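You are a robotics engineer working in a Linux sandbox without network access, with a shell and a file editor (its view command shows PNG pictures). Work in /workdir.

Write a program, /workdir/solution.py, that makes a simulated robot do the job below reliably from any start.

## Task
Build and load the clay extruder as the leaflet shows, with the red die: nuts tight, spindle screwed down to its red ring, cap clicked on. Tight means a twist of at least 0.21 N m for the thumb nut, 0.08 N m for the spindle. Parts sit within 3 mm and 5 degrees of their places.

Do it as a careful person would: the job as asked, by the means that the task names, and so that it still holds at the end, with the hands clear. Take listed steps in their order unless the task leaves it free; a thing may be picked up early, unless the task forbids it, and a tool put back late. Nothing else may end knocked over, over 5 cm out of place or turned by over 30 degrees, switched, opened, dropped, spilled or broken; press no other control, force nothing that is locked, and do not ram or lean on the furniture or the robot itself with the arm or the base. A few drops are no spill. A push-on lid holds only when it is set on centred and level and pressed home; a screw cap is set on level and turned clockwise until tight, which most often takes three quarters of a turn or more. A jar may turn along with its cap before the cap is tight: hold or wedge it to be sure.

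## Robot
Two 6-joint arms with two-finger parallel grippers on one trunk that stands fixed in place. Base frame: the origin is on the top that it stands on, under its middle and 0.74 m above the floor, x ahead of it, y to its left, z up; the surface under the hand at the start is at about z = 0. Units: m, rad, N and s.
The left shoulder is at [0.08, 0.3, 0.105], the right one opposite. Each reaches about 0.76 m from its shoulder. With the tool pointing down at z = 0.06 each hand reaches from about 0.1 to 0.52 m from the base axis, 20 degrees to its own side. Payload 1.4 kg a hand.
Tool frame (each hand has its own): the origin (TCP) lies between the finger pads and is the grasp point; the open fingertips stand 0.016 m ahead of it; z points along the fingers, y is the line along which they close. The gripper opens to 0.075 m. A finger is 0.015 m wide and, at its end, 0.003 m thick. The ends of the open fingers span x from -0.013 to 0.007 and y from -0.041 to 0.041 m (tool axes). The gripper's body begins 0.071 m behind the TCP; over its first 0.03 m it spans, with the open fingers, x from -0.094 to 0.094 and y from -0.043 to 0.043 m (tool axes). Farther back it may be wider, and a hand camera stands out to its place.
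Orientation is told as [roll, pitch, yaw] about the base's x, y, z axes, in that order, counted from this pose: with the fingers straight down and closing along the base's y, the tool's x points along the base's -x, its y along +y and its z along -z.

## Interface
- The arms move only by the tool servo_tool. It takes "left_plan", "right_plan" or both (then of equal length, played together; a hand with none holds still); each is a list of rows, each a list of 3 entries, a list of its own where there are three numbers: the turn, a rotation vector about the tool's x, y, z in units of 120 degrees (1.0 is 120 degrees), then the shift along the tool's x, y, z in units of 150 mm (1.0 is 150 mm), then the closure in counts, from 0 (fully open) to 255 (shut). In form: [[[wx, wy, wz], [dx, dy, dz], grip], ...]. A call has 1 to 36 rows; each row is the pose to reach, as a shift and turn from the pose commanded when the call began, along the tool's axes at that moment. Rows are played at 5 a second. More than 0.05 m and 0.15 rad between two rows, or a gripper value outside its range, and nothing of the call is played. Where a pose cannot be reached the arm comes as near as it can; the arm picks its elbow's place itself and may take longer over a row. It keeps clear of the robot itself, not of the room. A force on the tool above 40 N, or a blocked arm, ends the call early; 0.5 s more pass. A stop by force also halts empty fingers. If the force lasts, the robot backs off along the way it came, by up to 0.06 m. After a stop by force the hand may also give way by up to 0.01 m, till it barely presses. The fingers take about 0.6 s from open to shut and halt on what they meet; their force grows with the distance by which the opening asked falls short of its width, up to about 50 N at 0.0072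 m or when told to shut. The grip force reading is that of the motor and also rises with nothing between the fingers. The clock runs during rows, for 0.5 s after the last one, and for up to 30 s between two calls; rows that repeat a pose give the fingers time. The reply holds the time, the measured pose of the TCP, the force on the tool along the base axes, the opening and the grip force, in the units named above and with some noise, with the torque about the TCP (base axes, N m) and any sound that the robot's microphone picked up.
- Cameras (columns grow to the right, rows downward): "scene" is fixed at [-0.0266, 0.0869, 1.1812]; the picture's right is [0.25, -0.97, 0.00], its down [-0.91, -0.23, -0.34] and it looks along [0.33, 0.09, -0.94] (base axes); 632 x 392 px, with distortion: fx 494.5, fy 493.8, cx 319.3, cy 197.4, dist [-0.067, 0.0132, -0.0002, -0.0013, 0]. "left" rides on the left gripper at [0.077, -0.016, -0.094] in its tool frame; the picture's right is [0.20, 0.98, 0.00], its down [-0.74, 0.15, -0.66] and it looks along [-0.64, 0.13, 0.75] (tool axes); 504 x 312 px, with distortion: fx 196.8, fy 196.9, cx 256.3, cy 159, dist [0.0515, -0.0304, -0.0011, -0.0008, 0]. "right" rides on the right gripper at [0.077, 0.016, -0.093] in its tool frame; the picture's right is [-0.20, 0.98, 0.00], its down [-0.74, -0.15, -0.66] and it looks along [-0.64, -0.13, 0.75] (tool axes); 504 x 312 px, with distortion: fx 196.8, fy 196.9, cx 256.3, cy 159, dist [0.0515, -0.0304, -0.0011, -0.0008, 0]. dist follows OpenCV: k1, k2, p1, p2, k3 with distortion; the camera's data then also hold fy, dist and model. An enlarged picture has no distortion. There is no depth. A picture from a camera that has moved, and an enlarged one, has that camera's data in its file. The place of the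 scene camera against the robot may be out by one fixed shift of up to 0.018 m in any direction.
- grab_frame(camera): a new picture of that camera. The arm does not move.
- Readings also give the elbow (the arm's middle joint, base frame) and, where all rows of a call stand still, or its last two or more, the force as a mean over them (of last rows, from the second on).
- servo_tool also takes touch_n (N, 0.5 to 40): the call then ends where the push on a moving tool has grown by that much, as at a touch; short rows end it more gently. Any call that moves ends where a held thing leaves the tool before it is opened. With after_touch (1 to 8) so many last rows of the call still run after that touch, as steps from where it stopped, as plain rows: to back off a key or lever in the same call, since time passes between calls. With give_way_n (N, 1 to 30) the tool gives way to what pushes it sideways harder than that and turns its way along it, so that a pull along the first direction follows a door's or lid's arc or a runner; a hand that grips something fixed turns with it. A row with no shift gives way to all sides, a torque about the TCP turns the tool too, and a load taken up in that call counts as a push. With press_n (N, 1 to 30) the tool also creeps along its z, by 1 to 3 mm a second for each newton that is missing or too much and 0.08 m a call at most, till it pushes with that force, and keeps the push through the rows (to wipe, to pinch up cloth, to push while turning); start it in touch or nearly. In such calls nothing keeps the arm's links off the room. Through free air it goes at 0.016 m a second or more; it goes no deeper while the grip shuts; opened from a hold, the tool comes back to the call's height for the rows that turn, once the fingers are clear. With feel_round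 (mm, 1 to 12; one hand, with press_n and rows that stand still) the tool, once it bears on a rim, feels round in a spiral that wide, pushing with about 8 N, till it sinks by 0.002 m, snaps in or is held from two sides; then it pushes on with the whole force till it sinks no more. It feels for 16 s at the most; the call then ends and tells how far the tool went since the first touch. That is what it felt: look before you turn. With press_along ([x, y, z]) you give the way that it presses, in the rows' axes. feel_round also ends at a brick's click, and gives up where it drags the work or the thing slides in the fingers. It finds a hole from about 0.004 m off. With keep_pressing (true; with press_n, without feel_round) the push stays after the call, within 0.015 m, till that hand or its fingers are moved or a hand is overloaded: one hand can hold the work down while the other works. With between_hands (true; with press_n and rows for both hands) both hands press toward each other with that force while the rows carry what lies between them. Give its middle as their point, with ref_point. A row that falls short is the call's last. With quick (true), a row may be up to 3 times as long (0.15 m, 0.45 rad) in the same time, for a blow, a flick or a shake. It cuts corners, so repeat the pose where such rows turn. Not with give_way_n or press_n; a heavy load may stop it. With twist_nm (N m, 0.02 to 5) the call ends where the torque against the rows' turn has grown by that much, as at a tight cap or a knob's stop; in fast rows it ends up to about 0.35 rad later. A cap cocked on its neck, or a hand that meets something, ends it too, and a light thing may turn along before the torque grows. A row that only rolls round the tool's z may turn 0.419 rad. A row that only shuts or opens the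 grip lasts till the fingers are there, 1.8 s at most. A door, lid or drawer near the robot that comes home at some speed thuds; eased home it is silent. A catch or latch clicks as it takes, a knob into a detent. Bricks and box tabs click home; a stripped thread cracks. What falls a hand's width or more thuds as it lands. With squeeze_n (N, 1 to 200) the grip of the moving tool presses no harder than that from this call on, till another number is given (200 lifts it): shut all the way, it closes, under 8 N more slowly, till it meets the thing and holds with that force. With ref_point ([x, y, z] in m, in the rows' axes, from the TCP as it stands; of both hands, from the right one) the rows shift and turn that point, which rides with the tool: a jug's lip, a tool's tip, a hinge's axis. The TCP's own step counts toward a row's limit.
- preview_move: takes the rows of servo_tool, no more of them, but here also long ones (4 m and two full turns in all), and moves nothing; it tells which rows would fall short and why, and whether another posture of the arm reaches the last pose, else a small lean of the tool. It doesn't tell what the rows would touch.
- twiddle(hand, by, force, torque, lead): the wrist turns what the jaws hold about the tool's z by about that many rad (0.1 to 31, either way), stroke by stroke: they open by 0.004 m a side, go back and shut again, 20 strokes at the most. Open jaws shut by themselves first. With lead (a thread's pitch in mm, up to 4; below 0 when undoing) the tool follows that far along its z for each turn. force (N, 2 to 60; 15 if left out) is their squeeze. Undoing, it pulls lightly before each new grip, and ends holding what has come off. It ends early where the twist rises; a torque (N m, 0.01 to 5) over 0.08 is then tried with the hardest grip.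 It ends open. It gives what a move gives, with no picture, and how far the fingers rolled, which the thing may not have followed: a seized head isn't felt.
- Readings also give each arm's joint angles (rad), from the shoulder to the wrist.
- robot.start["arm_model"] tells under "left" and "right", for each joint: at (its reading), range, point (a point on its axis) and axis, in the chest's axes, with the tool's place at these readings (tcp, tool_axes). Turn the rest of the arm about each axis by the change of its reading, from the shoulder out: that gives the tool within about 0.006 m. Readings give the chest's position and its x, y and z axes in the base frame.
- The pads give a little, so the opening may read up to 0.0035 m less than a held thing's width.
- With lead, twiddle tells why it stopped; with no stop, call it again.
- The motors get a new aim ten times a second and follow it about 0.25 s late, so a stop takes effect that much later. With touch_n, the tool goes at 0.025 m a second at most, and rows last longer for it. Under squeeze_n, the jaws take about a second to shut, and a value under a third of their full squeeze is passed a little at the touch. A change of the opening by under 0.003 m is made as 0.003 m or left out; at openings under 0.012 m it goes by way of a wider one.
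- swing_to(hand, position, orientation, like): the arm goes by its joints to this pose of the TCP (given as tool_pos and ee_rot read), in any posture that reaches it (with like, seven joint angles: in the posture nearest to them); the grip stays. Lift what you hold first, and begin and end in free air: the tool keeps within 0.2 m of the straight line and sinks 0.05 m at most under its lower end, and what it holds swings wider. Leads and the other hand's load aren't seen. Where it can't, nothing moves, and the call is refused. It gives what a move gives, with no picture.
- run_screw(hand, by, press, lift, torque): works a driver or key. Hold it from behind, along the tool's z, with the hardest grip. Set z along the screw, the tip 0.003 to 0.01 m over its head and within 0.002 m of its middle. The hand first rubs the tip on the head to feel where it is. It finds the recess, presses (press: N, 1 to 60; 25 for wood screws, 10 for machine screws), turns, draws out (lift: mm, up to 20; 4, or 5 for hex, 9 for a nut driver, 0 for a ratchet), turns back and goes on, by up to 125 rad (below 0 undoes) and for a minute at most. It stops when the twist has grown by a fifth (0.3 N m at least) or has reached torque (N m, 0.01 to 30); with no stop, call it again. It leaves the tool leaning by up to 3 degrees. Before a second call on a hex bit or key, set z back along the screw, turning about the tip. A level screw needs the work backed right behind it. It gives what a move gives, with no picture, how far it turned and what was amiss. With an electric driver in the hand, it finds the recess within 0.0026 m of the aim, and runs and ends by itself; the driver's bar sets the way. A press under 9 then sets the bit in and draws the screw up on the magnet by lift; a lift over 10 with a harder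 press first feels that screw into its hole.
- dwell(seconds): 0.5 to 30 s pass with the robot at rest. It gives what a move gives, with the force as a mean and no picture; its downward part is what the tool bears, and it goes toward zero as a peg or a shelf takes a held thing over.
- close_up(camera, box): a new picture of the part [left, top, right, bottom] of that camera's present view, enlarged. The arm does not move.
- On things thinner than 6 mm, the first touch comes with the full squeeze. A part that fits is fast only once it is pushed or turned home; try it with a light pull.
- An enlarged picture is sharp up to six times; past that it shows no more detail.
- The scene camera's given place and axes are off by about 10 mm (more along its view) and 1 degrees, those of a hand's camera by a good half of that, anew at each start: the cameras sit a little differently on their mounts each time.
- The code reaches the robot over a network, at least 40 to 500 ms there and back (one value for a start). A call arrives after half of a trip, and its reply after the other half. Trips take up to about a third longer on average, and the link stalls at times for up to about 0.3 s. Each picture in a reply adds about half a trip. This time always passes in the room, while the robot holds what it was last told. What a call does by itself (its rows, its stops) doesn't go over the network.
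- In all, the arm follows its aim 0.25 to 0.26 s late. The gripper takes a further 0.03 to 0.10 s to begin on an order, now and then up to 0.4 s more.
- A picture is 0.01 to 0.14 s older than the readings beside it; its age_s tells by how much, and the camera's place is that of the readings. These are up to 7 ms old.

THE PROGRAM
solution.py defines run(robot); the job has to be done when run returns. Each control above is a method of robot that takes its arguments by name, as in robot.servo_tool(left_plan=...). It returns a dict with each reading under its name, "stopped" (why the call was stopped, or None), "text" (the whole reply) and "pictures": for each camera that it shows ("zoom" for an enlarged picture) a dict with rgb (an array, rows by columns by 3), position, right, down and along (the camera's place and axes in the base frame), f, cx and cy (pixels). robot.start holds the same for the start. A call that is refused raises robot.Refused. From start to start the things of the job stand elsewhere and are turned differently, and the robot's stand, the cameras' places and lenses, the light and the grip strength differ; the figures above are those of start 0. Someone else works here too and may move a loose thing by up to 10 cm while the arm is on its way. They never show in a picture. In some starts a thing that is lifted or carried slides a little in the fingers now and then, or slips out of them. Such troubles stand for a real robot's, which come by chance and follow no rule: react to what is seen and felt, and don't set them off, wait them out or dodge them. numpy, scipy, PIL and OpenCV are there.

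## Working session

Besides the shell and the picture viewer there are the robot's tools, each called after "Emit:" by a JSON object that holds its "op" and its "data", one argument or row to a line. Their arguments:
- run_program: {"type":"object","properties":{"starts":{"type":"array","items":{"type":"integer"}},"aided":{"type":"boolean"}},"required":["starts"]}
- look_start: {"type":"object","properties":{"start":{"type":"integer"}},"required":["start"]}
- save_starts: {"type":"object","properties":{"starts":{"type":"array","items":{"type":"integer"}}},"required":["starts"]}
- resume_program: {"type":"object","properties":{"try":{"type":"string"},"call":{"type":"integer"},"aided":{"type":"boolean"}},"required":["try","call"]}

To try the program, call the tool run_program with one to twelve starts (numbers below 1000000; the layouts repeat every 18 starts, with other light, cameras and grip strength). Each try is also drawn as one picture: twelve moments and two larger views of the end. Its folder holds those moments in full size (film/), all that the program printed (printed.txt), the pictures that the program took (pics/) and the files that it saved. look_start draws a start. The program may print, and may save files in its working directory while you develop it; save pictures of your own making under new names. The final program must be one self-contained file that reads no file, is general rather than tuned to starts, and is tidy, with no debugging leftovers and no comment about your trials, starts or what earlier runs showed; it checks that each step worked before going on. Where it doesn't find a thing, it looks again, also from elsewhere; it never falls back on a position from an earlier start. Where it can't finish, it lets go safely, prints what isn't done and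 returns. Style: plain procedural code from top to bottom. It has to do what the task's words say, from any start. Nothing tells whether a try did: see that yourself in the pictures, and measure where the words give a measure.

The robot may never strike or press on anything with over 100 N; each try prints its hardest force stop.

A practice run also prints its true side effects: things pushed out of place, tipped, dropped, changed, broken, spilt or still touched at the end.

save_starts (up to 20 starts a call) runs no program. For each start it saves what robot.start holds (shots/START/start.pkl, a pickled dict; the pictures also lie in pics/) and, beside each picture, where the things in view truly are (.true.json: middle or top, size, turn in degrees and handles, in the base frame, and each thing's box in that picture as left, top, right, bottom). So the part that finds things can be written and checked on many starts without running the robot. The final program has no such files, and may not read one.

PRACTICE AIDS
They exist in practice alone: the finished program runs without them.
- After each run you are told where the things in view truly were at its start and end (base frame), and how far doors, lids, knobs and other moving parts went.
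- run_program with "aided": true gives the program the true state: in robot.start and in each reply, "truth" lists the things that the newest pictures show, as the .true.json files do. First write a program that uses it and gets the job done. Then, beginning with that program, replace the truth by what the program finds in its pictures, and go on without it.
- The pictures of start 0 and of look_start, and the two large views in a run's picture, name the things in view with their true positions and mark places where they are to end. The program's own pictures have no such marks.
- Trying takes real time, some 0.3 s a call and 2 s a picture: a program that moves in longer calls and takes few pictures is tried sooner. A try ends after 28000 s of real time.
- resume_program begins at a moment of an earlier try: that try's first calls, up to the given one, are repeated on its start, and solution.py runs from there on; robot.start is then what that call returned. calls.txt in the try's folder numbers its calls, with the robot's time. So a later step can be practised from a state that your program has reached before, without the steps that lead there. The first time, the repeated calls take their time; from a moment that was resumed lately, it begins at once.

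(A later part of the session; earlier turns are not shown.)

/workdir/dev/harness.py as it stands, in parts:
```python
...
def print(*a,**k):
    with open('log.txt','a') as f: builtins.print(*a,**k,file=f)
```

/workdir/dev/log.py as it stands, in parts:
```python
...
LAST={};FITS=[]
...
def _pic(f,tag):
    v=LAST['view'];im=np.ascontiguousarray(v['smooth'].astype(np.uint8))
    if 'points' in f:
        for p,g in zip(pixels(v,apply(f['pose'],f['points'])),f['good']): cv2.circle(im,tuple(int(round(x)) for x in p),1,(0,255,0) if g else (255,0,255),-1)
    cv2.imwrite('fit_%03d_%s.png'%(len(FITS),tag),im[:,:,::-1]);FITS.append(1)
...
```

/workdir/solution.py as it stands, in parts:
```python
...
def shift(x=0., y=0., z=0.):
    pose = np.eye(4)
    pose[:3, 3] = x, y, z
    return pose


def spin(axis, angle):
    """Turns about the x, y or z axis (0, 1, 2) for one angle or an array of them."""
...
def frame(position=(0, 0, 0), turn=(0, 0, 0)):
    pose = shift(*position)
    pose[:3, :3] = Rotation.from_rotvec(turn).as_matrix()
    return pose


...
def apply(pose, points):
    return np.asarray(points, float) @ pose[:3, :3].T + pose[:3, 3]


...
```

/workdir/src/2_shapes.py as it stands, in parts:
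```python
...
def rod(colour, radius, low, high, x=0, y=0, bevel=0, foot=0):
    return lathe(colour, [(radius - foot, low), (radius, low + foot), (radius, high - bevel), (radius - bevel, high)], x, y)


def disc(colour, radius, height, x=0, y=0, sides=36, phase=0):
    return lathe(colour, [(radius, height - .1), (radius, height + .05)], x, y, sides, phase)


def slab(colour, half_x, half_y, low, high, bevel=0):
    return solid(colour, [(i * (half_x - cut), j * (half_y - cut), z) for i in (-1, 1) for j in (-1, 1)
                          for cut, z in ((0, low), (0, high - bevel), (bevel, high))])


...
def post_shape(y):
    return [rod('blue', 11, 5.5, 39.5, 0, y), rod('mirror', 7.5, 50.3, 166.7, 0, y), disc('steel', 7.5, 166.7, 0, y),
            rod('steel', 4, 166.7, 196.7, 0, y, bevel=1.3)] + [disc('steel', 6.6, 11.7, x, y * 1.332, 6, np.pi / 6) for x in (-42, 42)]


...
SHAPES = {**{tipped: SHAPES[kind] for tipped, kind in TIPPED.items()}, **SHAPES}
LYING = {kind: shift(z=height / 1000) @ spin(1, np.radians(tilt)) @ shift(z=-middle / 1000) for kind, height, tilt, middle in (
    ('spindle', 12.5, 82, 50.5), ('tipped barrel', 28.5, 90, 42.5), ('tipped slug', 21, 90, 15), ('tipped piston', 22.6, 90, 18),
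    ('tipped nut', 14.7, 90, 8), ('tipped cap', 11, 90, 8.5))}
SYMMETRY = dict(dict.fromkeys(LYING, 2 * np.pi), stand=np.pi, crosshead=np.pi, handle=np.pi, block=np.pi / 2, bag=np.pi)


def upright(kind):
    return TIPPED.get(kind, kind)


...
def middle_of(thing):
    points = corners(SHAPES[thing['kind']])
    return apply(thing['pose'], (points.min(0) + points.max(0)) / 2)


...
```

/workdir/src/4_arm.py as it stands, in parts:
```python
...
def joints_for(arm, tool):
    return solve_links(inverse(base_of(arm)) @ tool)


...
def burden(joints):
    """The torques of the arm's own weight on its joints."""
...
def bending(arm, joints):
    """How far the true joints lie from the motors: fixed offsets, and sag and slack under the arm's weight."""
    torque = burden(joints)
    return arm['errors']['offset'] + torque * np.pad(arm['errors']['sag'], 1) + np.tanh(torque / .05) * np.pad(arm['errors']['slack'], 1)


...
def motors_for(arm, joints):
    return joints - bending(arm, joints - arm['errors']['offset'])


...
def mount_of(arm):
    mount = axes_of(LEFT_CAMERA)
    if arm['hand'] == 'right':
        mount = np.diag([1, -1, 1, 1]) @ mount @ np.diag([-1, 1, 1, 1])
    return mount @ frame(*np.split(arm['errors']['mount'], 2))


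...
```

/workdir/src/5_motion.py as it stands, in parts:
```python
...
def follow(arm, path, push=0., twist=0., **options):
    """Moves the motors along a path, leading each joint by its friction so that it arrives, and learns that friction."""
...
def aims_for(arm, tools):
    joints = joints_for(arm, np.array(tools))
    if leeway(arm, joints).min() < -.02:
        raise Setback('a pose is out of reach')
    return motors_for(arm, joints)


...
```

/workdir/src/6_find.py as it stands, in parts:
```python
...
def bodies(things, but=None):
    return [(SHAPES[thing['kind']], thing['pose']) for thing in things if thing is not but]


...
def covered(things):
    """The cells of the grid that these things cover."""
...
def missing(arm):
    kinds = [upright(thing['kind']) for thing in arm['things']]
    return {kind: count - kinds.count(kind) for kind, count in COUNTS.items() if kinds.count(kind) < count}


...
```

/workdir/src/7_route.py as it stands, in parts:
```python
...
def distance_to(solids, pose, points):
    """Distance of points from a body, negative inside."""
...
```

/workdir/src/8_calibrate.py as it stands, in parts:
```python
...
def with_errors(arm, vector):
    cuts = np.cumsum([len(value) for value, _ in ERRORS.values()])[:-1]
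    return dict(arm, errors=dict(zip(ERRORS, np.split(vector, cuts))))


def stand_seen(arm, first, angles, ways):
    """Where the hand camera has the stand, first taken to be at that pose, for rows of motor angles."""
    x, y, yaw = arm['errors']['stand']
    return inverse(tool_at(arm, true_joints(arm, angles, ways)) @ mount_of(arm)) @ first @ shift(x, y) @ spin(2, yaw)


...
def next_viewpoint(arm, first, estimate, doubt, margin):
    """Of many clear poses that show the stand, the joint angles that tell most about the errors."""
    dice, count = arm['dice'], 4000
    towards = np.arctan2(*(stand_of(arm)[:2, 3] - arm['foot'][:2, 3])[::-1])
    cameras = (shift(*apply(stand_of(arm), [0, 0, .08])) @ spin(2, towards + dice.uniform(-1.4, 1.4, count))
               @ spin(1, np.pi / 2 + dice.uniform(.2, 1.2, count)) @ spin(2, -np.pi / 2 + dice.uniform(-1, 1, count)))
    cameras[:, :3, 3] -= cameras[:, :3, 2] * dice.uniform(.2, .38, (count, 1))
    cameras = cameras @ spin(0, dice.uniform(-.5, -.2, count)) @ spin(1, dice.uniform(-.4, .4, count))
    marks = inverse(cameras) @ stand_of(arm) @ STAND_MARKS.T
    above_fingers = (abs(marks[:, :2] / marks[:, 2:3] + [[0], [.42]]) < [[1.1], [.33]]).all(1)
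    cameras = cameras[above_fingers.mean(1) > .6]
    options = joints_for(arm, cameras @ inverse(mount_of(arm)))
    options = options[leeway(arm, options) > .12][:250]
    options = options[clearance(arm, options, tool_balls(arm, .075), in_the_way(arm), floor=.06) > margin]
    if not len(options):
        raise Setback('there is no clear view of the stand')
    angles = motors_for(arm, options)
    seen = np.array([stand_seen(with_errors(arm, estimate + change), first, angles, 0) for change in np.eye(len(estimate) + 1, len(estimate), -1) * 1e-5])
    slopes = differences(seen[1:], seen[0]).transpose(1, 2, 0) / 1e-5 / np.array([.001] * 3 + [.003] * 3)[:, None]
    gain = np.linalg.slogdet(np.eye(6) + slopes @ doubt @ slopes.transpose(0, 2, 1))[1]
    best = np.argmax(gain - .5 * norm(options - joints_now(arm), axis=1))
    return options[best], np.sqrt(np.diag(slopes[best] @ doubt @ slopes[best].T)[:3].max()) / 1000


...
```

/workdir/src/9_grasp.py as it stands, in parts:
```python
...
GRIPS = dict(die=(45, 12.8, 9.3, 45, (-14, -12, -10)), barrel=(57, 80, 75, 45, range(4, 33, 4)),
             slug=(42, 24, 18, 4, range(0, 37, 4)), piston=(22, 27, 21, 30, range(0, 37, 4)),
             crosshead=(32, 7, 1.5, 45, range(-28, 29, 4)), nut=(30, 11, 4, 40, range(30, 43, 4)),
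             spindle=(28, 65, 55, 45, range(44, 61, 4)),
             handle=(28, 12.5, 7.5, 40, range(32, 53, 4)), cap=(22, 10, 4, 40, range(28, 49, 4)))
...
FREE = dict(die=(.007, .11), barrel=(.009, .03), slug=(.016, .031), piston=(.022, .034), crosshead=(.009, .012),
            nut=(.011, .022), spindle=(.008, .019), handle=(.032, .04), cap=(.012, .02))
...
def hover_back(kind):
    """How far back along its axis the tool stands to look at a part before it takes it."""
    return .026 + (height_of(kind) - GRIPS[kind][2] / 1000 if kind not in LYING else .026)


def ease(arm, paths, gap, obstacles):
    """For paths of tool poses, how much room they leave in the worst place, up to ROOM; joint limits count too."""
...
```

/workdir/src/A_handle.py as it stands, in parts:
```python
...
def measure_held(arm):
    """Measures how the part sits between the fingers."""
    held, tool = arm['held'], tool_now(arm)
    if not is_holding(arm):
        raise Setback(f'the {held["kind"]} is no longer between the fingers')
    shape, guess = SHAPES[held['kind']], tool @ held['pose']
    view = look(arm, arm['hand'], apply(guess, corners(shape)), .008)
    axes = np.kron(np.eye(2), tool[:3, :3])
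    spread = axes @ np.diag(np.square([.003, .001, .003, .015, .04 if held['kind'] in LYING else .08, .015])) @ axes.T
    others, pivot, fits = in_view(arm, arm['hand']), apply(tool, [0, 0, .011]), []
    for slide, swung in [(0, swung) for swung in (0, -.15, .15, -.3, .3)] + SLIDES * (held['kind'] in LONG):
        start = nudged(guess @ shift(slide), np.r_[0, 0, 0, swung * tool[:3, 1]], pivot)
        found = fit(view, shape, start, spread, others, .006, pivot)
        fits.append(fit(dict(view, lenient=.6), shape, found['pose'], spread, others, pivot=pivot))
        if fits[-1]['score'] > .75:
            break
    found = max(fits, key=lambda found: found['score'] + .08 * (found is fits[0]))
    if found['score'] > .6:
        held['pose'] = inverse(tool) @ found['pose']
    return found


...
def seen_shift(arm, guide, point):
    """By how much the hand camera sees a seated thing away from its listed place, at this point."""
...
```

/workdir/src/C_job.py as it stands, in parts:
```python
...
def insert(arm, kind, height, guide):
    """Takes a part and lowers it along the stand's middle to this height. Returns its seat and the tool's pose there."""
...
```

```bash
cd /workdir && sed -n 1500,1925p solution.py
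```

```text
                return seat_yaw
        else:
            thing, grip, spot = choose_move(arm, thing, seat)
            if grasp(arm, thing, grip):
                lay_down(arm, spot @ grip)
    raise Setback(f'the {kind} could not be taken')


# ---------------------------------------------------------------- setting a part in its place

# Where a part is tried round its measured place: along the camera's line of sight, where the measure is weakest, and across it.
NUDGES = sorted(((along, across) for along in np.arange(-3, 4) * .0015 for across in np.arange(-2, 3) * .0012),
                key=lambda nudge: np.hypot(nudge[0] / 2.2, nudge[1]))[:19]


def seen_shift(arm, guide, point):
    """By how much the hand camera sees a seated thing away from its listed place, at this point."""
    shape = SHAPES[guide['kind']]
    view = look(arm, arm['hand'], [point], .085 if guide['kind'] in ('stand', 'crosshead') else .045) or look(arm, arm['hand'])
    others = in_view(arm, arm['hand'], guide)
    if arm['held']:
        others.append((SHAPES[arm['held']['kind']], tool_now(arm) @ arm['held']['pose']))
    found = fit(view, shape, guide['pose'], [.002, .002, .001, .003, .003, .005], others, search=.004, pivot=point)
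    return np.clip(found['change'][:3], -.002, .002) if found['score'] > .5 else np.zeros(3), found


def bring(arm, seat, guide):
    """Carries the held part over its seat and measures it, and the guide if any. Returns the tool's pose that seats it."""
    kind = arm['held']['kind']
    travel(arm, joints_for(arm, leaned(arm, shift(z=FREE[kind][1]) @ seat @ inverse(arm['held']['pose']))))
    measure_held(arm)
    plumb(arm, seat @ inverse(arm['held']['pose']), FREE[kind][1], FREE[kind][0] + .004)
    measure_held(arm)
    correction = seen_shift(arm, guide, seat[:3, 3])[0] if guide else np.zeros(3)
    return shift(*correction) @ seat @ inverse(arm['held']['pose'])


def lower(arm, goal):
    """Lowers the held part from where it is free to the goal; where it catches, it is lifted and tried beside."""
    kind, foot = arm['held']['kind'], arm['held']['pose'][:3, 3]
    free, sight = FREE[kind][0], apply(goal, foot) - (goal @ mount_of(arm))[:3, 3]

    def height_now():
        return apply(tool_now(arm), foot)[2] - apply(goal, foot)[2]

    def sinks(x, y, height, extra=0.):
        glide(arm, leaned(arm, shift(x, y, height - extra) @ goal, foot), .004)
        return height_now() < max(height + .003, .001 if kind in THREADS else .002)

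    for along, across in NUDGES:
        x, y = spin(2, np.arctan2(sight[1], sight[0]))[:2, :2] @ [along + .0012 * (kind in THREADS), across]
        above = leaned(arm, shift(x, y, free) @ goal, foot)
        glide(arm, above)
        settle(arm, above)
        if kind in THREADS and height_now() < free / 2:
            return  # the thread has caught it
        if all(sinks(x, y, height) or sinks(x, y, height, .002) for height in np.linspace(free, -.002, int(free / .009) + 2)[1:]):
            return
    raise Setback(f'the {kind} does not go in')


def leave(arm):
    """Lets go of the held part where it is and lifts the fingers clear of it."""
    kind, arm['held'] = arm['held']['kind'], None
    clear = height_of(kind) - GRIPS[kind][2] / 1000 + .008
    set_gap(arm, reading(arm, 'finger_gap') + .006)
    rise(arm, clear)
    if FREE[kind][1] > clear + .03:
        set_gap(arm, .03)
        rise(arm, FREE[kind][1] - clear)


def inspect(arm, thing, seat):
    """Measures a listed part that should be at this seat. Returns its pose and the share of its outline that fits."""
    kind, shape, others = thing['kind'], SHAPES[thing['kind']], in_view(arm, arm['hand'], thing)
    view = look(arm, arm['hand'], apply(seat, corners(shape)), .02) or look(arm, arm['hand'])
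    spread = [.001, .001, .006, .05, .05, .03 if kind in SYMMETRY else .001]
    fits = [fit(view, shape, shift(z=z) @ seat, spread, others) for z in (0, .006, .012, -.006)]
    fits = [fit(dict(view, lenient=.6), shape, found['pose'], spread, others) for found in fits]
    return max(fits, key=lambda found: found['score'])


# ---------------------------------------------------------------- screwing

# pitch (m), how far the part goes down its thread (m), the twist that ends a stroke (N m), squeeze (N)
THREADS = dict(nut=(.00125, .007, .35, 60), spindle=(.00175, .011, .27, 50))
TIGHT = dict(nut=.5, spindle=.35)  # the twist that the job asks, with room for the joints' friction (N m)


def stroke_yaws(arm, axis, grip):
    """The widest clear run of yaws through which the hand can turn the held part on this axis, clockwise."""
    yaws = np.radians(np.arange(120, -121, -4))
    tools = axis @ spin(2, yaws) @ grip
    gap, depth = GRIPS[arm['held']['kind']][0] / 1000 + .012, THREADS[arm['held']['kind']][1]
    clear = ease(arm, np.stack([shift(z=z) @ tools for z in (.01, -.001 - depth)], 1), gap, in_the_way(arm)) > 0
    run = max(np.split(np.arange(len(yaws)), np.flatnonzero(~clear)), key=len)
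    if len(run) < 12:
        raise Setback('there is no room to turn the hand')
    return yaws[run[clear[run]]]


def start_thread(arm, kind, seat, guide):
    """Takes a part, sets it on its thread above this seat and lists it there."""
    depth = THREADS[kind][1]
    axis = shift(*seat[:3, 3] + [0, 0, depth + .001])
    take(arm, kind, axis)
    yaws = stroke_yaws(arm, axis, inverse(arm['held']['pose']))
    goal = bring(arm, axis @ spin(2, yaws[0]), guide)
    lower(arm, goal)
    axis[2, 3] = (goal @ arm['held']['pose'])[2, 3] - .001
    arm['thread'] = list_seated(arm, kind, axis)
    arm['thread'].update(end=axis[2, 3] - depth, yaws=yaws, grip=inverse(arm['held']['pose']))


def stroke(arm, thread):
    """Turns the held part down its thread. Returns the angle turned and why the stroke ended early, if it did."""
    (pitch, _, twist, _), yaws = THREADS[thread['kind']], thread['yaws']
    tools = np.array([shift(z=pitch * (yaw - yaws[0]) / 2 / np.pi) @ thread['pose'] @ spin(2, yaw) for yaw in yaws]) @ thread['grip']
    stopped = follow(arm, aims_for(arm, tools), push=1, twist_nm=twist)
    turned = yaws[0] - heading(tool_now(arm) @ inverse(thread['grip']))
    thread['pose'][2, 3] = max(thread['pose'][2, 3] - pitch * turned / 2 / np.pi, thread['end'])
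    return turned, stopped


def regrip(arm, thread):
    """Opens the fingers, brings the hand to where its strokes begin, from round or above the thread, and grips again."""
    kind, axis, grip, first = thread['kind'], thread['pose'], thread['grip'], thread['yaws'][0]
    start, gap = axis @ spin(2, first) @ grip, GRIPS[kind][0] / 1000 + .012
    if arm['held']:
        arm['held'] = None
        set_gap(arm, gap)
        follow(arm, aims_for(arm, axis @ spin(2, np.linspace(heading(tool_now(arm) @ inverse(grip)), first, 16)) @ grip))
    else:
        set_gap(arm, gap)
        travel(arm, joints_for(arm, leaned(arm, shift(z=hover_back(kind)) @ start)))
        plumb(arm, start, hover_back(kind), 0)
    settle(arm, start, .0015)
    set_gap(arm, 0, squeeze_n=THREADS[kind][3])
    arm['held'] = dict(kind=kind, pose=inverse(grip))
    if not is_holding(arm):
        forget(arm, thread)
        arm['thread'] = None
        raise Setback(f'the {kind} is not on its thread')


def is_tight(arm, thread):
    """Turns the held part slowly through a stroke and feels whether the twist rises well above what the job asks."""
    for aim in aims_for(arm, thread['pose'] @ spin(2, thread['yaws'][1::2]) @ thread['grip']):
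        stopped = play(arm, [aim] * 3)
        if reading(arm, 'torque')[2] > TIGHT[thread['kind']]:
            return True
        if stopped:
            break
    return False


def screw_down(arm, thread):
    """Turns a part past the end of its thread by count, and on until it is felt to be tight."""
    turns, stops = (thread['pose'][2, 3] - thread['end']) / THREADS[thread['kind']][0], 0
    if not arm['held']:
        regrip(arm, thread)
    while turns > -4:
        turned, stopped = stroke(arm, thread)
        turns, stops = turns - max(turned, .2) / 2 / np.pi, stops + 1 if stopped else 0
        regrip(arm, thread)
        if turns < -1 or stops > 3:
            if is_tight(arm, thread):
                return
            regrip(arm, thread)
    raise Setback(f'the {thread["kind"]} does not get tight')


# ---------------------------------------------------------------- the job

def get_ready(robot):
    """Swings both arms out of the scene camera's way, finds the things and returns the arm nearest to the stand."""
    arms = [new_arm(robot, hand) for hand in ('left', 'right')]
    survey = dict(arms[0])
    for arm in arms:
        rise(arm, .18)
    for swing in (1.9, 1.2, 0):
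        for arm in arms:
            follow(arm, divide(motors(arm), parked(arm, swing)))
        survey['reply'] = arms[1]['reply']
        scan(survey, 'scene')
        if not set(missing(survey)) - {'bag', 'block', 'green die', 'yellow die'}:
            break
    stands = [thing for thing in survey['things'] if thing['kind'] == 'stand']
    if not stands:
        raise Setback('the stand is not to be seen')
    stands[0]['pose'] = shift(*stands[0]['pose'][:3, 3]) @ spin(2, wrapped(heading(stands[0]['pose']), np.pi))
    arms.sort(key=lambda arm: norm(arm['foot'][:2, 3] - stands[0]['pose'][:2, 3]))
    follow(arms[1], divide(motors(arms[1]), parked(arms[1])))
    arms[0].update(things=survey['things'], bare=survey['bare'], stand=stands[0])
    return arms[0]


def take_stock(arm):
    """Finds the parts that the scene camera has missed, while the stand is still bare."""
    for kind in FREE:
        search(arm, kind, COUNTS[kind])


def confirm(arm, thing, seat, tolerance=.005):
    """Checks by sight that a listed part is at its seat, if need be from a second place.

    The arm's sag is least known in its reach ahead, so the whole stand is moved part of the way to where the part is seen.
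    """
    kind = thing['kind']
    for again in (False, True):
        if again:
            point_camera(arm, apply(seat, [0, 0, height_of(kind)]), .06, .13)
        found = inspect(arm, thing, seat)
        above = found['pose'][2, 3] - seat[2, 3]
        if found['score'] > .65 and -.006 < above < tolerance and found['pose'][2, 2] > np.cos(.09):
            thing['pose'], ahead = seat, np.clip(found['pose'][0, 3] - seat[0, 3], -.004, .004)
            for other in arm['things']:
                if other.get('seated') or other is arm['stand']:
                    other['pose'] = shift(.35 * ahead) @ other['pose']
            return
    if thing is not arm['thread']:
        forget(arm, thing)
    elif found['score'] > .65:
        thing['pose'][2, 3] = thing['end'] + above
    raise Setback(f'the {kind} is not seen at its seat')


def insert(arm, kind, height, guide):
    """Takes a part and lowers it along the stand's middle to this height. Returns its seat and the tool's pose there."""
    seat = stand_of(arm) @ shift(z=height)
    seat = seat @ spin(2, take(arm, kind, seat))
    goal = bring(arm, seat, guide)
    lower(arm, goal)
    return seat, goal


def seat_die(arm):
    seat, _ = insert(arm, 'die', .052, arm['stand'])
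    leave(arm)
    confirm(arm, list_seated(arm, 'die', seat), seat)


def seat_barrel(arm):
    seat, _ = insert(arm, 'barrel', .062, arm['stand'])
    leave(arm)
    confirm(arm, list_seated(arm, 'barrel', seat), seat)


def bore_lightness(arm):
    """How light the barrel's mouth looks against its rim."""
    rings = [apply(stand_of(arm), [(r * np.cos(a), r * np.sin(a), .147) for a in ALL_ROUND]) for r in (.019, .026)]
    view = look(arm, arm['hand'], rings[1], .01) or look(arm, arm['hand'])
    bore, rim = np.median(sample(view['smooth'], pixels(view, np.array(rings))).mean(-1), 1)
    return bore / rim


def load_slug(arm):
    insert(arm, 'slug', .134, arm['stand'])
    leave(arm)
    if bore_lightness(arm) > .8:
        raise Setback('the slug has not gone down the barrel')
    list_seated(arm, 'slug', stand_of(arm) @ shift(z=.068 + .03 * len(seated(arm, 'slug'))))


def seat_piston(arm):
    seat, _ = insert(arm, 'piston', .128, arm['stand'])
    leave(arm)
    if bore_lightness(arm) < .8:
        raise Setback('the piston is not level with the mouth of the barrel')
    list_seated(arm, 'piston', seat)


def seat_crosshead(arm):
    """The wrist cannot hold it level that high, so it is started on the studs with a lean and slides down when let go."""
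    stand = stand_of(arm)
    yaw = take(arm, 'crosshead', stand @ shift(z=.19) @ spin(1, -.22) @ spin(2, np.pi / 2))
    held = arm['held']['pose']
    tool = leaned(arm, stand @ shift(z=.199) @ spin(2, np.pi / 2 + yaw) @ inverse(held), held[:3, 3])
    lower(arm, bring(arm, shift(z=-FREE['crosshead'][0]) @ tool @ held, arm['stand']))
    leave(arm)
    seat = stand @ shift(z=.167) @ spin(2, np.pi / 2)
    confirm(arm, list_seated(arm, 'crosshead', seat), seat, .008)


def screw_in(arm, kind, seat):
    """Screws a part of this kind down to the seat; one that is already on its thread is gripped again there."""
    if not arm['thread']:
        start_thread(arm, kind, seat, seated(arm, 'crosshead')[0] if kind == 'spindle' else None)
    screw_down(arm, arm['thread'])


def fasten_nut(arm):
    first = all(nut is arm['thread'] for nut in seated(arm, 'nut'))
    seat = stand_of(arm) @ shift(0, POST if first else -POST, .181)
    screw_in(arm, 'nut', seat)
    leave(arm)
    confirm(arm, arm['thread'], seat, .003)
    arm['thread'] = None


def ring_height(arm):
    """How far above the crosshead the spindle's red ring ends."""
    crosshead = seated(arm, 'crosshead')[0]
    top = apply(crosshead['pose'], [0, 0, .014])
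    top = top + seen_shift(arm, crosshead, top)[0]
    view = look(arm, arm['hand'], [top], .025) or look(arm, arm['hand'])
    facing, heights = (view['pose'][:3, 3] - top) * [1, 1, 0], np.arange(-.004, .022, .00025)
    tints = sample(view['tint'], pixels(view, top + .006 * facing / norm(facing) + heights[:, None] * [0, 0, 1])[None])[0]
    return heights[tints[:, 0] > TINTS['red'][0] / 2].max(initial=-np.inf)


def fasten_spindle(arm):
    seat = stand_of(arm) @ shift(z=.1655)
    screw_in(arm, 'spindle', seat)
    ring = ring_height(arm)
    if not -.002 < ring < .0068:
        arm['thread']['pose'][2, 3] = arm['thread']['end'] + max(ring - .0025, 0)
        raise Setback('the red ring of the spindle is not at the crosshead')
    leave(arm)
    arm['thread'] = None


def seat_handle(arm):
    seat, _ = insert(arm, 'handle', .2385, seated(arm, 'crosshead')[0])
    leave(arm)
    confirm(arm, list_seated(arm, 'handle', seat), seat)


def square_handle(arm):
    """Turns the handle in line with the crosshead: the open fingertips push its wings until both touch."""
    handle, square = seated(arm, 'handle')[0], stand_of(arm) @ shift(z=.2385) @ spin(2, np.pi / 2)
    fingertips = spin(1, -.63) @ DOWNWARD @ shift(.006, 0, -.016)
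    back, near, touch = [stand_of(arm) @ shift(x, 0, .2435) @ fingertips for x in (-.06, -.02, -.0045)]
    travel(arm, joints_for(arm, back))
    set_gap(arm, .055)
    settle(arm, back, .0015)
    glide(arm, near, .004)
    glide(arm, touch, .002)
    settle(arm, touch, tries=2)
    glide(arm, near)
    glide(arm, shift(z=.02) @ back)
    found, handle['pose'] = inspect(arm, handle, square), square
    if found['score'] < .5 or abs(wrapped(heading(found['pose']) - heading(square), np.pi)) > .07:
        raise Setback('the handle is not in line with the crosshead')


def click_cap(arm):
    seat, goal = insert(arm, 'cap', .258, seated(arm, 'crosshead')[0])
    arm['heard'] = ''
    for push in (8, 13, 18, 24, 30, 34):
        follow(arm, aims_for(arm, [goal]), push=push)
        if 'snap' in arm['heard'] or 'click' in arm['heard']:
            break
    else:
        follow(arm, aims_for(arm, [goal]), push=-5)
        if tool_now(arm)[2, 3] > goal[2, 3] + .005:
            raise Setback('the cap does not click on')
    glide(arm, goal)
    leave(arm)
    confirm(arm, list_seated(arm, 'cap', seat), shift(z=-.001) @ seat)


def recover(arm):
    """Frees the hand after a setback, and looks where a part that it has lost may have fallen."""
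    held = arm['held']
    if held and arm['thread']:
        leave(arm)
    elif held and is_holding(arm):
        if norm((tool_now(arm) - stand_of(arm))[:2, 3]) < .08:
            rise(arm, FREE[held['kind']][1])
        put_aside(arm)
    elif held:
        arm['held'] = None
        arm['fallen'].add(upright(held['kind']))
        call(arm, 'dwell', seconds=2)
        overlook(arm, tool_now(arm)[:3, 3])


def attempt(arm, step, tries=8):
    """Carries out a step, again after each setback. Returns whether it worked."""
    arm['barred'] = []
    for number in range(tries):
        try:
            if number:
                recover(arm)
            step(arm)
            return True
        except Setback as setback:
            print(f'Setback: {setback}.')
    return False


STEPS = (('the red die', seat_die), ('the barrel', seat_barrel), ('the first slug', load_slug), ('the second slug', load_slug),
         ('the piston', seat_piston), ('the crosshead', seat_crosshead), ('the first nut', fasten_nut),
         ('the second nut', fasten_nut), ('the spindle', fasten_spindle), ('the handle', seat_handle),
         ('the turn of the handle', square_handle), ('the cap', click_cap))


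def stand_back(arm):
    recover(arm)
    travel(arm, parked(arm, 1.2))


def open_hand(arm):
    set_gap(arm, .075)


def run(robot):
    try:
        arm = get_ready(robot)
    except Setback as setback:
        print(f'Nothing is done: {setback}.')
        return
    undone = [name for name, _ in STEPS]
    if attempt(arm, calibrate):
        attempt(arm, take_stock, 1)
        for name, step in STEPS:
            if attempt(arm, step):
                undone.remove(name)
            elif step is not square_handle:
                break
    if not attempt(arm, stand_back, 2):
        attempt(arm, open_hand, 1)
    print('Not done: ' + ', '.join(undone) + '.' if undone else 'The extruder is built and loaded.')
```

```bash
cd /workdir && cat dev/log.py dev/t1.py; cat tools/brief.sh; awk 'length>140' solution.py | wc -l; awk 'length>130' solution.py | wc -l; awk 'length>120' solution.py | wc -l
```

```text
def _wrap(name,after):
    old=globals()[name]
    def new(*a,**k):
        t=a[0]['reply']['time'];r=old(*a,**k);after(r,t,*a,**k);return r
    globals()[name]=new
def _truth(arm,kind,cam=None):
    names=dict(die='strap die',barrel='extruder barrel',slug='clay slug',handle='wing handle',nut='thumb nut',cap='lock cap')
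    return [(t['centre'],t['yaw'],t['tilt']) for t in LAST.get('truth',[]) if t['name']==names.get(kind,kind)]
LAST={};FITS=[]
_look=look
def look(arm,camera,*a,**k):
    r=arm['robot'];old=r.close_up
    class P:
        def close_up(s,**k):
            z=old(**k);LAST.clear();LAST.update(z);return z
    v=_look(dict(arm,robot=P()),camera,*a,**k);LAST['view']=v;return v
def _pic(f,tag):
    v=LAST['view'];im=np.ascontiguousarray(v['smooth'].astype(np.uint8))
    if 'points' in f:
        for p,g in zip(pixels(v,apply(f['pose'],f['points'])),f['good']): cv2.circle(im,tuple(int(round(x)) for x in p),1,(0,255,0) if g else (255,0,255),-1)
    cv2.imwrite('fit_%03d_%s.png'%(len(FITS),tag),im[:,:,::-1]);FITS.append(1)
def _mh(f,t,arm):
    h=arm['held'];P=h['pose'];c=apply(P,[0,0,GRIPS[h['kind']][1]/1000])*1e3
    print('  held %.0f'%t,h['kind'],'gap %.1f'%(reading(arm,'finger_gap')*1e3),'fit %.2f/%d'%(f['score'],f['count']),c,'lean %.1f side %.1f'%(np.degrees(np.arctan2(-P[0,2],-P[2,2])),np.degrees(P[1,2])),_truth(arm,h['kind'])[:1] or '');_pic(f,h['kind'])
_wrap('measure_held',_mh)
def _ss(r,t,arm,guide,point): print('  guide',guide['kind'],r[0]*1e3,'%.2f/%d'%(r[1]['score'],r[1]['count']));_pic(r[1],'guide')
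_wrap('seen_shift',_ss)
_wrap('grasp',lambda r,t,arm,th,g:print('  grasp %.0f'%t,th['kind'],r,'lean %.0f'%np.degrees(np.arccos(-g[2,2])),mm(th['pose']),'at %.0f yaw %.0f'%(1e3*apply(g,[0,0,.011])[0],np.degrees(np.arctan2(-g[0,1],g[1,1]))),'FAINT'*bool(th.get('faint')),'gap %.1f'%(reading(arm,'finger_gap')*1e3)))
_wrap('choose_detour',lambda r,t,arm,th,*a:print('  detour',th['kind'],'room %.1f'%(r[0]*1e3),'lean %.0f'%np.degrees(np.arccos(-r[1][2,2])),mm(r[2])))
_ih=is_holding
def is_holding(arm):
    r=_ih(arm)
    if not r: print('  NOT HOLDING',arm['held']['kind'],reading(arm,'finger_gap'))
    return r
_wrap('lay_down',lambda r,t,arm,g:print('  laid',mm(g)))
_wrap('check',lambda r,t,arm,th,*d:r or print('  not seen',th['kind'],'kept' if any(x is th for x in arm['things']) else 'FORGOTTEN'))
_lower=lower
def lower(arm,goal):
    global glide
    old=glide;out=[]
    def glide(a,g,*p,**k):
        out.append('%s'%off(tool_now(a),goal)[:3]);r=old(a,g,*p,**k);out.append('>%.0f'%((g-goal)[2,3]*1e3)+(' '+r if r else ''));return r
    try: return _lower(arm,goal)
    finally:
        glide=old;sg=(goal@arm['held']['pose']-goal@mount_of(arm))[:3,3] if arm['held'] else [1,0]
        print('  lower',arm['held'] and arm['held']['kind'],'n=%d'%sum(o.startswith('>%.0f'%(FREE[arm['held']['kind']][0]*1e3)) for o in out),'sight',apply(spin(2,-np.arctan2(sg[1],sg[0])),off(tool_now(arm),goal)[:3]),' '.join(out[2:40]),off(tool_now(arm),goal),reading(arm,'wrist_force'))
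def _in(f,t,arm,thing,seat): kind=thing['kind'];print('  inspect',kind,off(f['pose'],seat),'%.2f/%d'%(f['score'],f['count']),_truth(arm,kind));_pic(f,'in_'+kind)
_wrap('inspect',_in)
_wrap('bore_lightness',lambda r,t,arm:print('  bore %.2f'%r))
def _st(r,t,arm,thread):
    print('%.0f%s'%(np.degrees(r[0]),'' if not r[1] else '!' if 'torque' in r[1] else '~' if 'left the' in r[1] else r[1]),end=' ')
    if 'truth' in arm['robot'].start:
        tq=reading(arm,'torque');look(arm,arm['hand'])
        T=sorted(_truth(arm,thread['kind']),key=lambda x:norm(np.array(x[0])-thread['pose'][:3,3]))[:1]
        with open('strokes.txt','a') as f: builtins.print(thread['kind'],'%.0f'%np.degrees(r[0]),(r[1] or '')[-90:].replace(' ','_') or '-',tq[2],*(T[0] if T else ['none']),file=f)
_wrap('stroke',_st)
_wrap('is_tight',lambda r,t,arm,th:print('[%s %.2f %.0f]'%(r,reading(arm,'torque')[2],np.degrees(th['yaws'][0]-heading(tool_now(arm)@inverse(th['grip'])))),end=' '))
_measure=measure
def measure(arm,camera,kind,guess,doubt,listed=None,give=0.):
    r=_measure(arm,camera,kind,guess,doubt,listed,give)
    if upright(kind) in arm['fallen'] and r[1]>.1: print('  fallen %.0f'%arm['reply']['time'],camera,kind,'listed'*bool(listed),'%.2f'%r[1],(middle_of(dict(kind=kind,pose=r[0]))*1e3).round(),'tilt %.0f'%np.degrees(np.arccos(np.clip(r[0][2,2],-1,1))),_truth(arm,upright(kind)) or '')
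    if listed:
        with open('checks.txt','a') as f: builtins.print('%.0f'%arm['reply']['time'],kind.replace(' ','_'),doubt,'%.2f'%r[1],*off(r[0],guess)[:3],file=f)
        if r[1]<.3 and LAST.get('view'):
            p,n,_=outline(LAST['view'],SHAPES[kind],r[0],[]);_pic(dict(pose=r[0],points=p,good=np.ones(len(p))),'check_%s_%02d'%(kind[:5],100*r[1]))
    return r
_wrap('ring_height',lambda r,t,arm:print('  ring %.1f'%(r*1e3),_truth(arm,'spindle')))
_call=call
def call(arm,control,**k):
    r=_call(arm,control,**k)
    if r.get('heard'): print('  HEARD',r['heard'],r['time'])
    if r.get('stopped') and 'twist_nm' not in k: print('  STOP',r['stopped'][:70],r['time'])
    return r
_follow=follow
def follow(arm,path,*a,**k):
    q0=motors(arm);t=arm['reply']['time'];r=_follow(arm,path,*a,**k)
    with open('moves.pkl','ab') as f: pickle.dump(dict(q0=q0,path=np.array(path),q1=motors(arm),aim=arm['aim'],held=arm['held'] and arm['held']['kind'],hand=arm['hand'],t=t,t1=arm['reply']['time'],k=k,r=r),f)
    return r

_attempt=attempt
def attempt(arm,step,*a):
    def logged(arm):
        try: return step(arm)
        except Setback:
            print('  at',' < '.join(f.name for f in traceback.extract_tb(sys.exc_info()[2])[:0:-1] if f.name!='new'),'t',arm['reply']['time']);raise
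    print('#',step.__name__,arm['reply']['time']);r=_attempt(arm,logged,*a)
    N.append(1);pickle.dump({k:v for k,v in arm.items() if k!='robot'},open('state_%02d.pkl'%len(N),'wb'));return r
N=[]
import sys
run=guarded(run)
#!/bin/bash
# usage: brief.sh NNN -> only the unusual lines of a batch
cd /workdir
for d in runs/$1_*; do echo "=== $d $(tail -1 $d/calls.txt | cut -d' ' -f1-3) $(tail -1 $d/log.txt | cut -c1-60)"; grep "Setback\|^  at \|FORGOT\|grasp.*False\|lower.*n=[5-9]\|lower.*n=1[0-9]\|Error\|line [0-9]\|held.* fit 0\.[0-5]" $d/log.txt | sed 's/the arm was stopped on its way/STOP/;s/; the commanded pose.*//' | cut -c1-${2:-100} | head -${3:-12}; done
3
17
78
```

```bash
cd /workdir && awk 'length>128 {print FILENAME":"FNR": "$0}' src/*
```

```text
src/2_shapes.py:42:             rod('steel', 4, 166.7, 196.7, 0, y, bevel=1.3)] + [disc('steel', 6.6, 11.7, x, y * 1.332, 6, np.pi / 6) for x in (-42, 42)]
src/2_shapes.py:50:     'tipped barrel': [rod('steel', 28.5, 0, 85)] + [disc('mirror', 28.5, z) for z in (0, 85.05)] + [disc('steel', 23.8, z) for z in (-.1, 85.15)],
src/2_shapes.py:57:     'handle': [rod('black', 14, 0, 18), slab('black', 52, 5.8, 2.3, 16)] + [rod('black', 9.9, 0, 18, x, 0, 2, 2) for x in (-52, 52)],
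src/2_shapes.py:73:     ('spindle', 12.5, 82, 50.5), ('tipped barrel', 28.5, 90, 42.5), ('tipped slug', 21, 90, 15), ('tipped piston', 22.6, 90, 18),
src/4_arm.py:69:     shoulder, elbow, pitch, hand = [(point * outward).sum(-1) for point in (upper[..., :3, 3], fore[..., :3, 3], wrist[..., :3, 3], mass)]
src/4_arm.py:78:     return arm['errors']['offset'] + torque * np.pad(arm['errors']['sag'], 1) + np.tanh(torque / .05) * np.pad(arm['errors']['slack'], 1)
src/5_motion.py:101:     return np.array([shift(*(goal - start)[:3, 3] * share) @ start @ frame(turn=turn * share) for share in np.linspace(0, 1, count + 1)[1:]])
src/6_find.py:169:     if upright(kind) in arm['fallen'] and (covered([thing]) & covered([other for other in arm['things'] if other is not listed])).any():
src/6_find.py:188:     """The cells beside the robot's feet and mast at which a thing is near enough to the shoulder on the stand's side to matter."""
src/6_find.py:195:     """The leaflet leans back from its foot: an edge as long as its width, before the wall, with white behind it and none before."""
src/6_find.py:224:     away = [norm((other['pose'] - thing['pose'])[:2, 3]) if upright(other['kind']) == kind else np.inf for other in arm['doubted']]
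src/6_find.py:231:     """Lists up to so many things of a kind that this view shows. One that has fallen may lie on its side, or on another thing."""
src/6_find.py:244:         if kind in missing(arm) and all(distance_to(solids, pose, middle_of(thing)) > .003 for solids, pose in bodies(arm['things'])):
src/7_route.py:6:                       + [(-44, 0, -125, 35), (-44, 0, -150, 35), (20, 0, -112, 11), (42, 0, -112, 11), (62, 0, -108, 11)]) / 1000
src/8_calibrate.py:40:     seen = np.array([stand_seen(with_errors(arm, estimate + change), first, angles, 0) for change in np.eye(len(estimate) + 1, len(estimate), -1) * 1e-5])
src/9_grasp.py:52:     paths = np.stack([tools @ shift(z=-hover_back(kind)), tools @ shift(z=-hover_back(kind) / 2), tools, shift(z=.028) @ tools], 1)
src/9_grasp.py:71:     score = ease(arm, paths, GRIPS[kind][0] / 1000 - .006, obstacles) - .002 * abs(np.nan_to_num(joints_for(arm, tools)[:, 4:])).sum(1)
src/A_handle.py:32:     """Points the open hand at a point from this range of distances, with nothing in the camera's way. Returns whether it could."""
src/A_handle.py:43:     cost = abs(joints[:, 4:]).sum(1) + 5 * norm(sights, axis=1) + 5 * np.maximum(slant - .8, 0) + 30 * np.maximum(.04 - beside, 0).sum(0)
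src/A_handle.py:251:         if all(sinks(x, y, height) or sinks(x, y, height, .002) for height in np.linspace(free, -.002, int(free / .009) + 2)[1:]):
src/B_screw.py:36:     tools = np.array([shift(z=pitch * (yaw - yaws[0]) / 2 / np.pi) @ thread['pose'] @ spin(2, yaw) for yaw in yaws]) @ thread['grip']
```

```bash
cd /workdir && cat > /tmp/tidy.py <<'EOF'
import sys
sys.path.insert(0,'tools'); from sub import sub
sub('src/2_shapes.py',"""    return [rod('blue', 11, 5.5, 39.5, 0, y), rod('mirror', 7.5, 50.3, 166.7, 0, y), disc('steel', 7.5, 166.7, 0, y),
            rod('steel', 4, 166.7, 196.7, 0, y, bevel=1.3)] + [disc('steel', 6.6, 11.7, x, y * 1.332, 6, np.pi / 6) for x in (-42, 42)]
""","""    bolts = [disc('steel', 6.6, 11.7, x, y * 1.332, 6, np.pi / 6) for x in (-42, 42)]
    return [rod('blue', 11, 5.5, 39.5, 0, y), rod('mirror', 7.5, 50.3, 166.7, 0, y), disc('steel', 7.5, 166.7, 0, y),
            rod('steel', 4, 166.7, 196.7, 0, y, bevel=1.3), *bolts]
""")
sub('src/2_shapes.py',"""    'tipped barrel': [rod('steel', 28.5, 0, 85)] + [disc('mirror', 28.5, z) for z in (0, 85.05)] + [disc('steel', 23.8, z) for z in (-.1, 85.15)],
""","""    'tipped barrel': [rod('steel', 28.5, 0, 85), disc('mirror', 28.5, 0), disc('mirror', 28.5, 85.05),
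                      disc('steel', 23.8, -.1), disc('steel', 23.8, 85.15)],
""")
sub('src/2_shapes.py',"""    'handle': [rod('black', 14, 0, 18), slab('black', 52, 5.8, 2.3, 16)] + [rod('black', 9.9, 0, 18, x, 0, 2, 2) for x in (-52, 52)],
""","""    'handle': [rod('black', 14, 0, 18), slab('black', 52, 5.8, 2.3, 16),
               rod('black', 9.9, 0, 18, -52, bevel=2, foot=2), rod('black', 9.9, 0, 18, 52, bevel=2, foot=2)],
""")
sub('src/2_shapes.py',"""LYING = {kind: shift(z=height / 1000) @ spin(1, np.radians(tilt)) @ shift(z=-middle / 1000) for kind, height, tilt, middle in (
    ('spindle', 12.5, 82, 50.5), ('tipped barrel', 28.5, 90, 42.5), ('tipped slug', 21, 90, 15), ('tipped piston', 22.6, 90, 18),
    ('tipped nut', 14.7, 90, 8), ('tipped cap', 11, 90, 8.5))}
""","""LYING = {kind: shift(z=height / 1000) @ spin(1, np.radians(tilt)) @ shift(z=-middle / 1000)
         for kind, height, tilt, middle in (
             ('spindle', 12.5, 82, 50.5), ('tipped barrel', 28.5, 90, 42.5), ('tipped slug', 21, 90, 15),
             ('tipped piston', 22.6, 90, 18), ('tipped nut', 14.7, 90, 8), ('tipped cap', 11, 90, 8.5))}
""")
sub('src/4_arm.py',"""    shoulder, elbow, pitch, hand = [(point * outward).sum(-1) for point in (upper[..., :3, 3], fore[..., :3, 3], wrist[..., :3, 3], mass)]
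""","""    points = upper[..., :3, 3], fore[..., :3, 3], wrist[..., :3, 3], mass
    shoulder, elbow, pitch, hand = [(point * outward).sum(-1) for point in points]
""")
sub('src/4_arm.py',"""    torque = burden(joints)
    return arm['errors']['offset'] + torque * np.pad(arm['errors']['sag'], 1) + np.tanh(torque / .05) * np.pad(arm['errors']['slack'], 1)
""","""    torque, errors = burden(joints), arm['errors']
    return errors['offset'] + torque * np.pad(errors['sag'], 1) + np.tanh(torque / .05) * np.pad(errors['slack'], 1)
""")
sub('src/5_motion.py',"""    return np.array([shift(*(goal - start)[:3, 3] * share) @ start @ frame(turn=turn * share) for share in np.linspace(0, 1, count + 1)[1:]])
""","""    shares = np.linspace(0, 1, count + 1)[1:]
    return np.array([shift(*(goal - start)[:3, 3] * share) @ start @ frame(turn=turn * share) for share in shares])
""")
sub('src/6_find.py',"""    if upright(kind) in arm['fallen'] and (covered([thing]) & covered([other for other in arm['things'] if other is not listed])).any():
""","""    neighbours = [other for other in arm['things'] if other is not listed]
    if upright(kind) in arm['fallen'] and (covered([thing]) & covered(neighbours)).any():
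""")
sub('src/6_find.py','''"""The cells beside the robot's feet and mast at which a thing is near enough to the shoulder on the stand's side to matter."""''','''"""The cells, beside the robot's feet and mast, that are near enough to the shoulder on the stand's side to matter."""''')
sub('src/6_find.py','''"""The leaflet leans back from its foot: an edge as long as its width, before the wall, with white behind it and none before."""''','''"""Finds the leaning leaflet by its foot: an edge as long as its width, with white behind it and none before."""''')
sub('src/6_find.py',"""    away = [norm((other['pose'] - thing['pose'])[:2, 3]) if upright(other['kind']) == kind else np.inf for other in arm['doubted']]
""","""    away = [norm((other['pose'] - thing['pose'])[:2, 3]) if upright(other['kind']) == kind else np.inf
            for other in arm['doubted']]
""")
sub('src/6_find.py','''"""Lists up to so many things of a kind that this view shows. One that has fallen may lie on its side, or on another thing."""''','''"""Lists up to so many things of a kind that this view shows. A fallen one may lie on its side, or on another thing."""''')
sub('src/6_find.py',"""        if kind in missing(arm) and all(distance_to(solids, pose, middle_of(thing)) > .003 for solids, pose in bodies(arm['things'])):
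""","""        apart = all(distance_to(solids, pose, middle_of(thing)) > .003 for solids, pose in bodies(arm['things']))
        if apart and kind in missing(arm):
""")
sub('src/7_route.py',"""                      + [(-44, 0, -125, 35), (-44, 0, -150, 35), (20, 0, -112, 11), (42, 0, -112, 11), (62, 0, -108, 11)]) / 1000
""","""                      + [(-44, 0, -125, 35), (-44, 0, -150, 35)]
                      + [(20, 0, -112, 11), (42, 0, -112, 11), (62, 0, -108, 11)]) / 1000
""")
sub('src/8_calibrate.py',"""    angles = motors_for(arm, options)
    seen = np.array([stand_seen(with_errors(arm, estimate + change), first, angles, 0) for change in np.eye(len(estimate) + 1, len(estimate), -1) * 1e-5])
""","""    angles, changes = motors_for(arm, options), np.eye(len(estimate) + 1, len(estimate), -1) * 1e-5
    seen = np.array([stand_seen(with_errors(arm, estimate + change), first, angles, 0) for change in changes])
""")
sub('src/9_grasp.py',"""    paths = np.stack([tools @ shift(z=-hover_back(kind)), tools @ shift(z=-hover_back(kind) / 2), tools, shift(z=.028) @ tools], 1)
""","""    back = hover_back(kind)
    paths = np.stack([tools @ shift(z=-back), tools @ shift(z=-back / 2), tools, shift(z=.028) @ tools], 1)
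""")
sub('src/9_grasp.py',"""    score = ease(arm, paths, GRIPS[kind][0] / 1000 - .006, obstacles) - .002 * abs(np.nan_to_num(joints_for(arm, tools)[:, 4:])).sum(1)
""","""    score = ease(arm, paths, GRIPS[kind][0] / 1000 - .006, obstacles)
    score -= .002 * abs(np.nan_to_num(joints_for(arm, tools)[:, 4:])).sum(1)
""")
sub('src/A_handle.py','''"""Points the open hand at a point from this range of distances, with nothing in the camera's way. Returns whether it could."""''','''"""Points the open hand at a point from this range of distances, with a clear view. Returns whether it could."""''')
sub('src/A_handle.py',"""    cost = abs(joints[:, 4:]).sum(1) + 5 * norm(sights, axis=1) + 5 * np.maximum(slant - .8, 0) + 30 * np.maximum(.04 - beside, 0).sum(0)
""","""    cost = abs(joints[:, 4:]).sum(1) + 5 * norm(sights, axis=1) + 5 * np.maximum(slant - .8, 0)
    cost += 30 * np.maximum(.04 - beside, 0).sum(0)
""")
sub('src/A_handle.py',"""    free, sight = FREE[kind][0], apply(goal, foot) - (goal @ mount_of(arm))[:3, 3]
""","""    free, sight = FREE[kind][0], apply(goal, foot) - (goal @ mount_of(arm))[:3, 3]
    heights = np.linspace(free, -.002, int(free / .009) + 2)[1:]
""")
sub('src/A_handle.py',"""for height in np.linspace(free, -.002, int(free / .009) + 2)[1:]):""","""for height in heights):""")
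sub('src/B_screw.py',"""    tools = np.array([shift(z=pitch * (yaw - yaws[0]) / 2 / np.pi) @ thread['pose'] @ spin(2, yaw) for yaw in yaws]) @ thread['grip']
    stopped = follow(arm, aims_for(arm, tools), push=1, twist_nm=twist)
""","""    poses = np.array([shift(z=pitch * (yaw - yaws[0]) / 2 / np.pi) @ thread['pose'] @ spin(2, yaw) for yaw in yaws])
    stopped = follow(arm, aims_for(arm, poses @ thread['grip']), push=1, twist_nm=twist)
""")
sub('src/A_handle.py',"""        held['pose'] = inverse(tool) @ found['pose']
    return found
""","""        held['pose'] = inverse(tool) @ found['pose']
""")
sub('src/A_handle.py',"""if found['score'] > .5 else np.zeros(3), found
""","""if found['score'] > .5 else np.zeros(3)
""")
sub('src/A_handle.py',"seen_shift(arm, guide, seat[:3, 3])[0] if guide","seen_shift(arm, guide, seat[:3, 3]) if guide")
sub('src/C_job.py',"seen_shift(arm, crosshead, top)[0]","seen_shift(arm, crosshead, top)")
# dev log: keep the fits by wrapping fit
sub('dev/log.py',"def _mh(f,t,arm):\n","""_fit=fit;RECENT=[]
def fit(view,*a,**k):
    r=_fit(view,*a,**k);RECENT.append((view,r));del RECENT[:-30];return r
def _mh(f,t,arm):
    fs=[r for v,r in RECENT if v.get('lenient') and v['smooth'] is LAST['view']['smooth']];f=max(fs,key=lambda r:r['score']+.08*(r is fs[0]))
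""")
sub('dev/log.py',"""def _ss(r,t,arm,guide,point): print('  guide',guide['kind'],r[0]*1e3,'%.2f/%d'%(r[1]['score'],r[1]['count']));_pic(r[1],'guide')""",
"""def _ss(r,t,arm,guide,point): f=RECENT[-1][1];print('  guide',guide['kind'],r*1e3,'%.2f/%d'%(f['score'],f['count']));_pic(f,'guide')""")
EOF
python3 /tmp/tidy.py && python3 tools/build.py && awk 'length>128' solution.py | wc -l; grep -n "seen_shift\|measure_held" solution.py; python3 -c "
import ast,builtins,symtable
src=open('solution.py').read();t=ast.parse(src)
names={n.id for n in ast.walk(t) if isinstance(n,ast.Name) and isinstance(n.ctx,ast.Load)}
top=[n.name for n in t.body if isinstance(n,(ast.FunctionDef,ast.ClassDef))]+[x.id for n in t.body if isinstance(n,ast.Assign) for tt in n.targets for x in ast.walk(tt) if isinstance(x,ast.Name)]
print('unused',[n for n in top if n not in names])
import solution
def walk(s):
    for sym in s.get_symbols():
        if sym.is_global() and sym.is_referenced() and not hasattr(solution,sym.get_name()) and not hasattr(builtins,sym.get_name()): print('undefined',s.get_name(),sym.get_name())
    for c in s.get_children(): walk(c)
walk(symtable.symtable(src,'s','exec'))
"; cp -r src old/src_062
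```

```text
0
1418:def measure_held(arm):
1465:    measure_held(arm)
1527:def seen_shift(arm, guide, point):
1542:    measure_held(arm)
1544:    measure_held(arm)
1545:    correction = seen_shift(arm, guide, seat[:3, 3]) if guide else np.zeros(3)
1817:    top = top + seen_shift(arm, crosshead, top)
unused []
undefined top x
undefined top y
undefined top z
undefined top kind
undefined top tipped
undefined top height
undefined top tilt
undefined top middle
undefined top name
undefined top rgb
undefined top slide
undefined top entry
```

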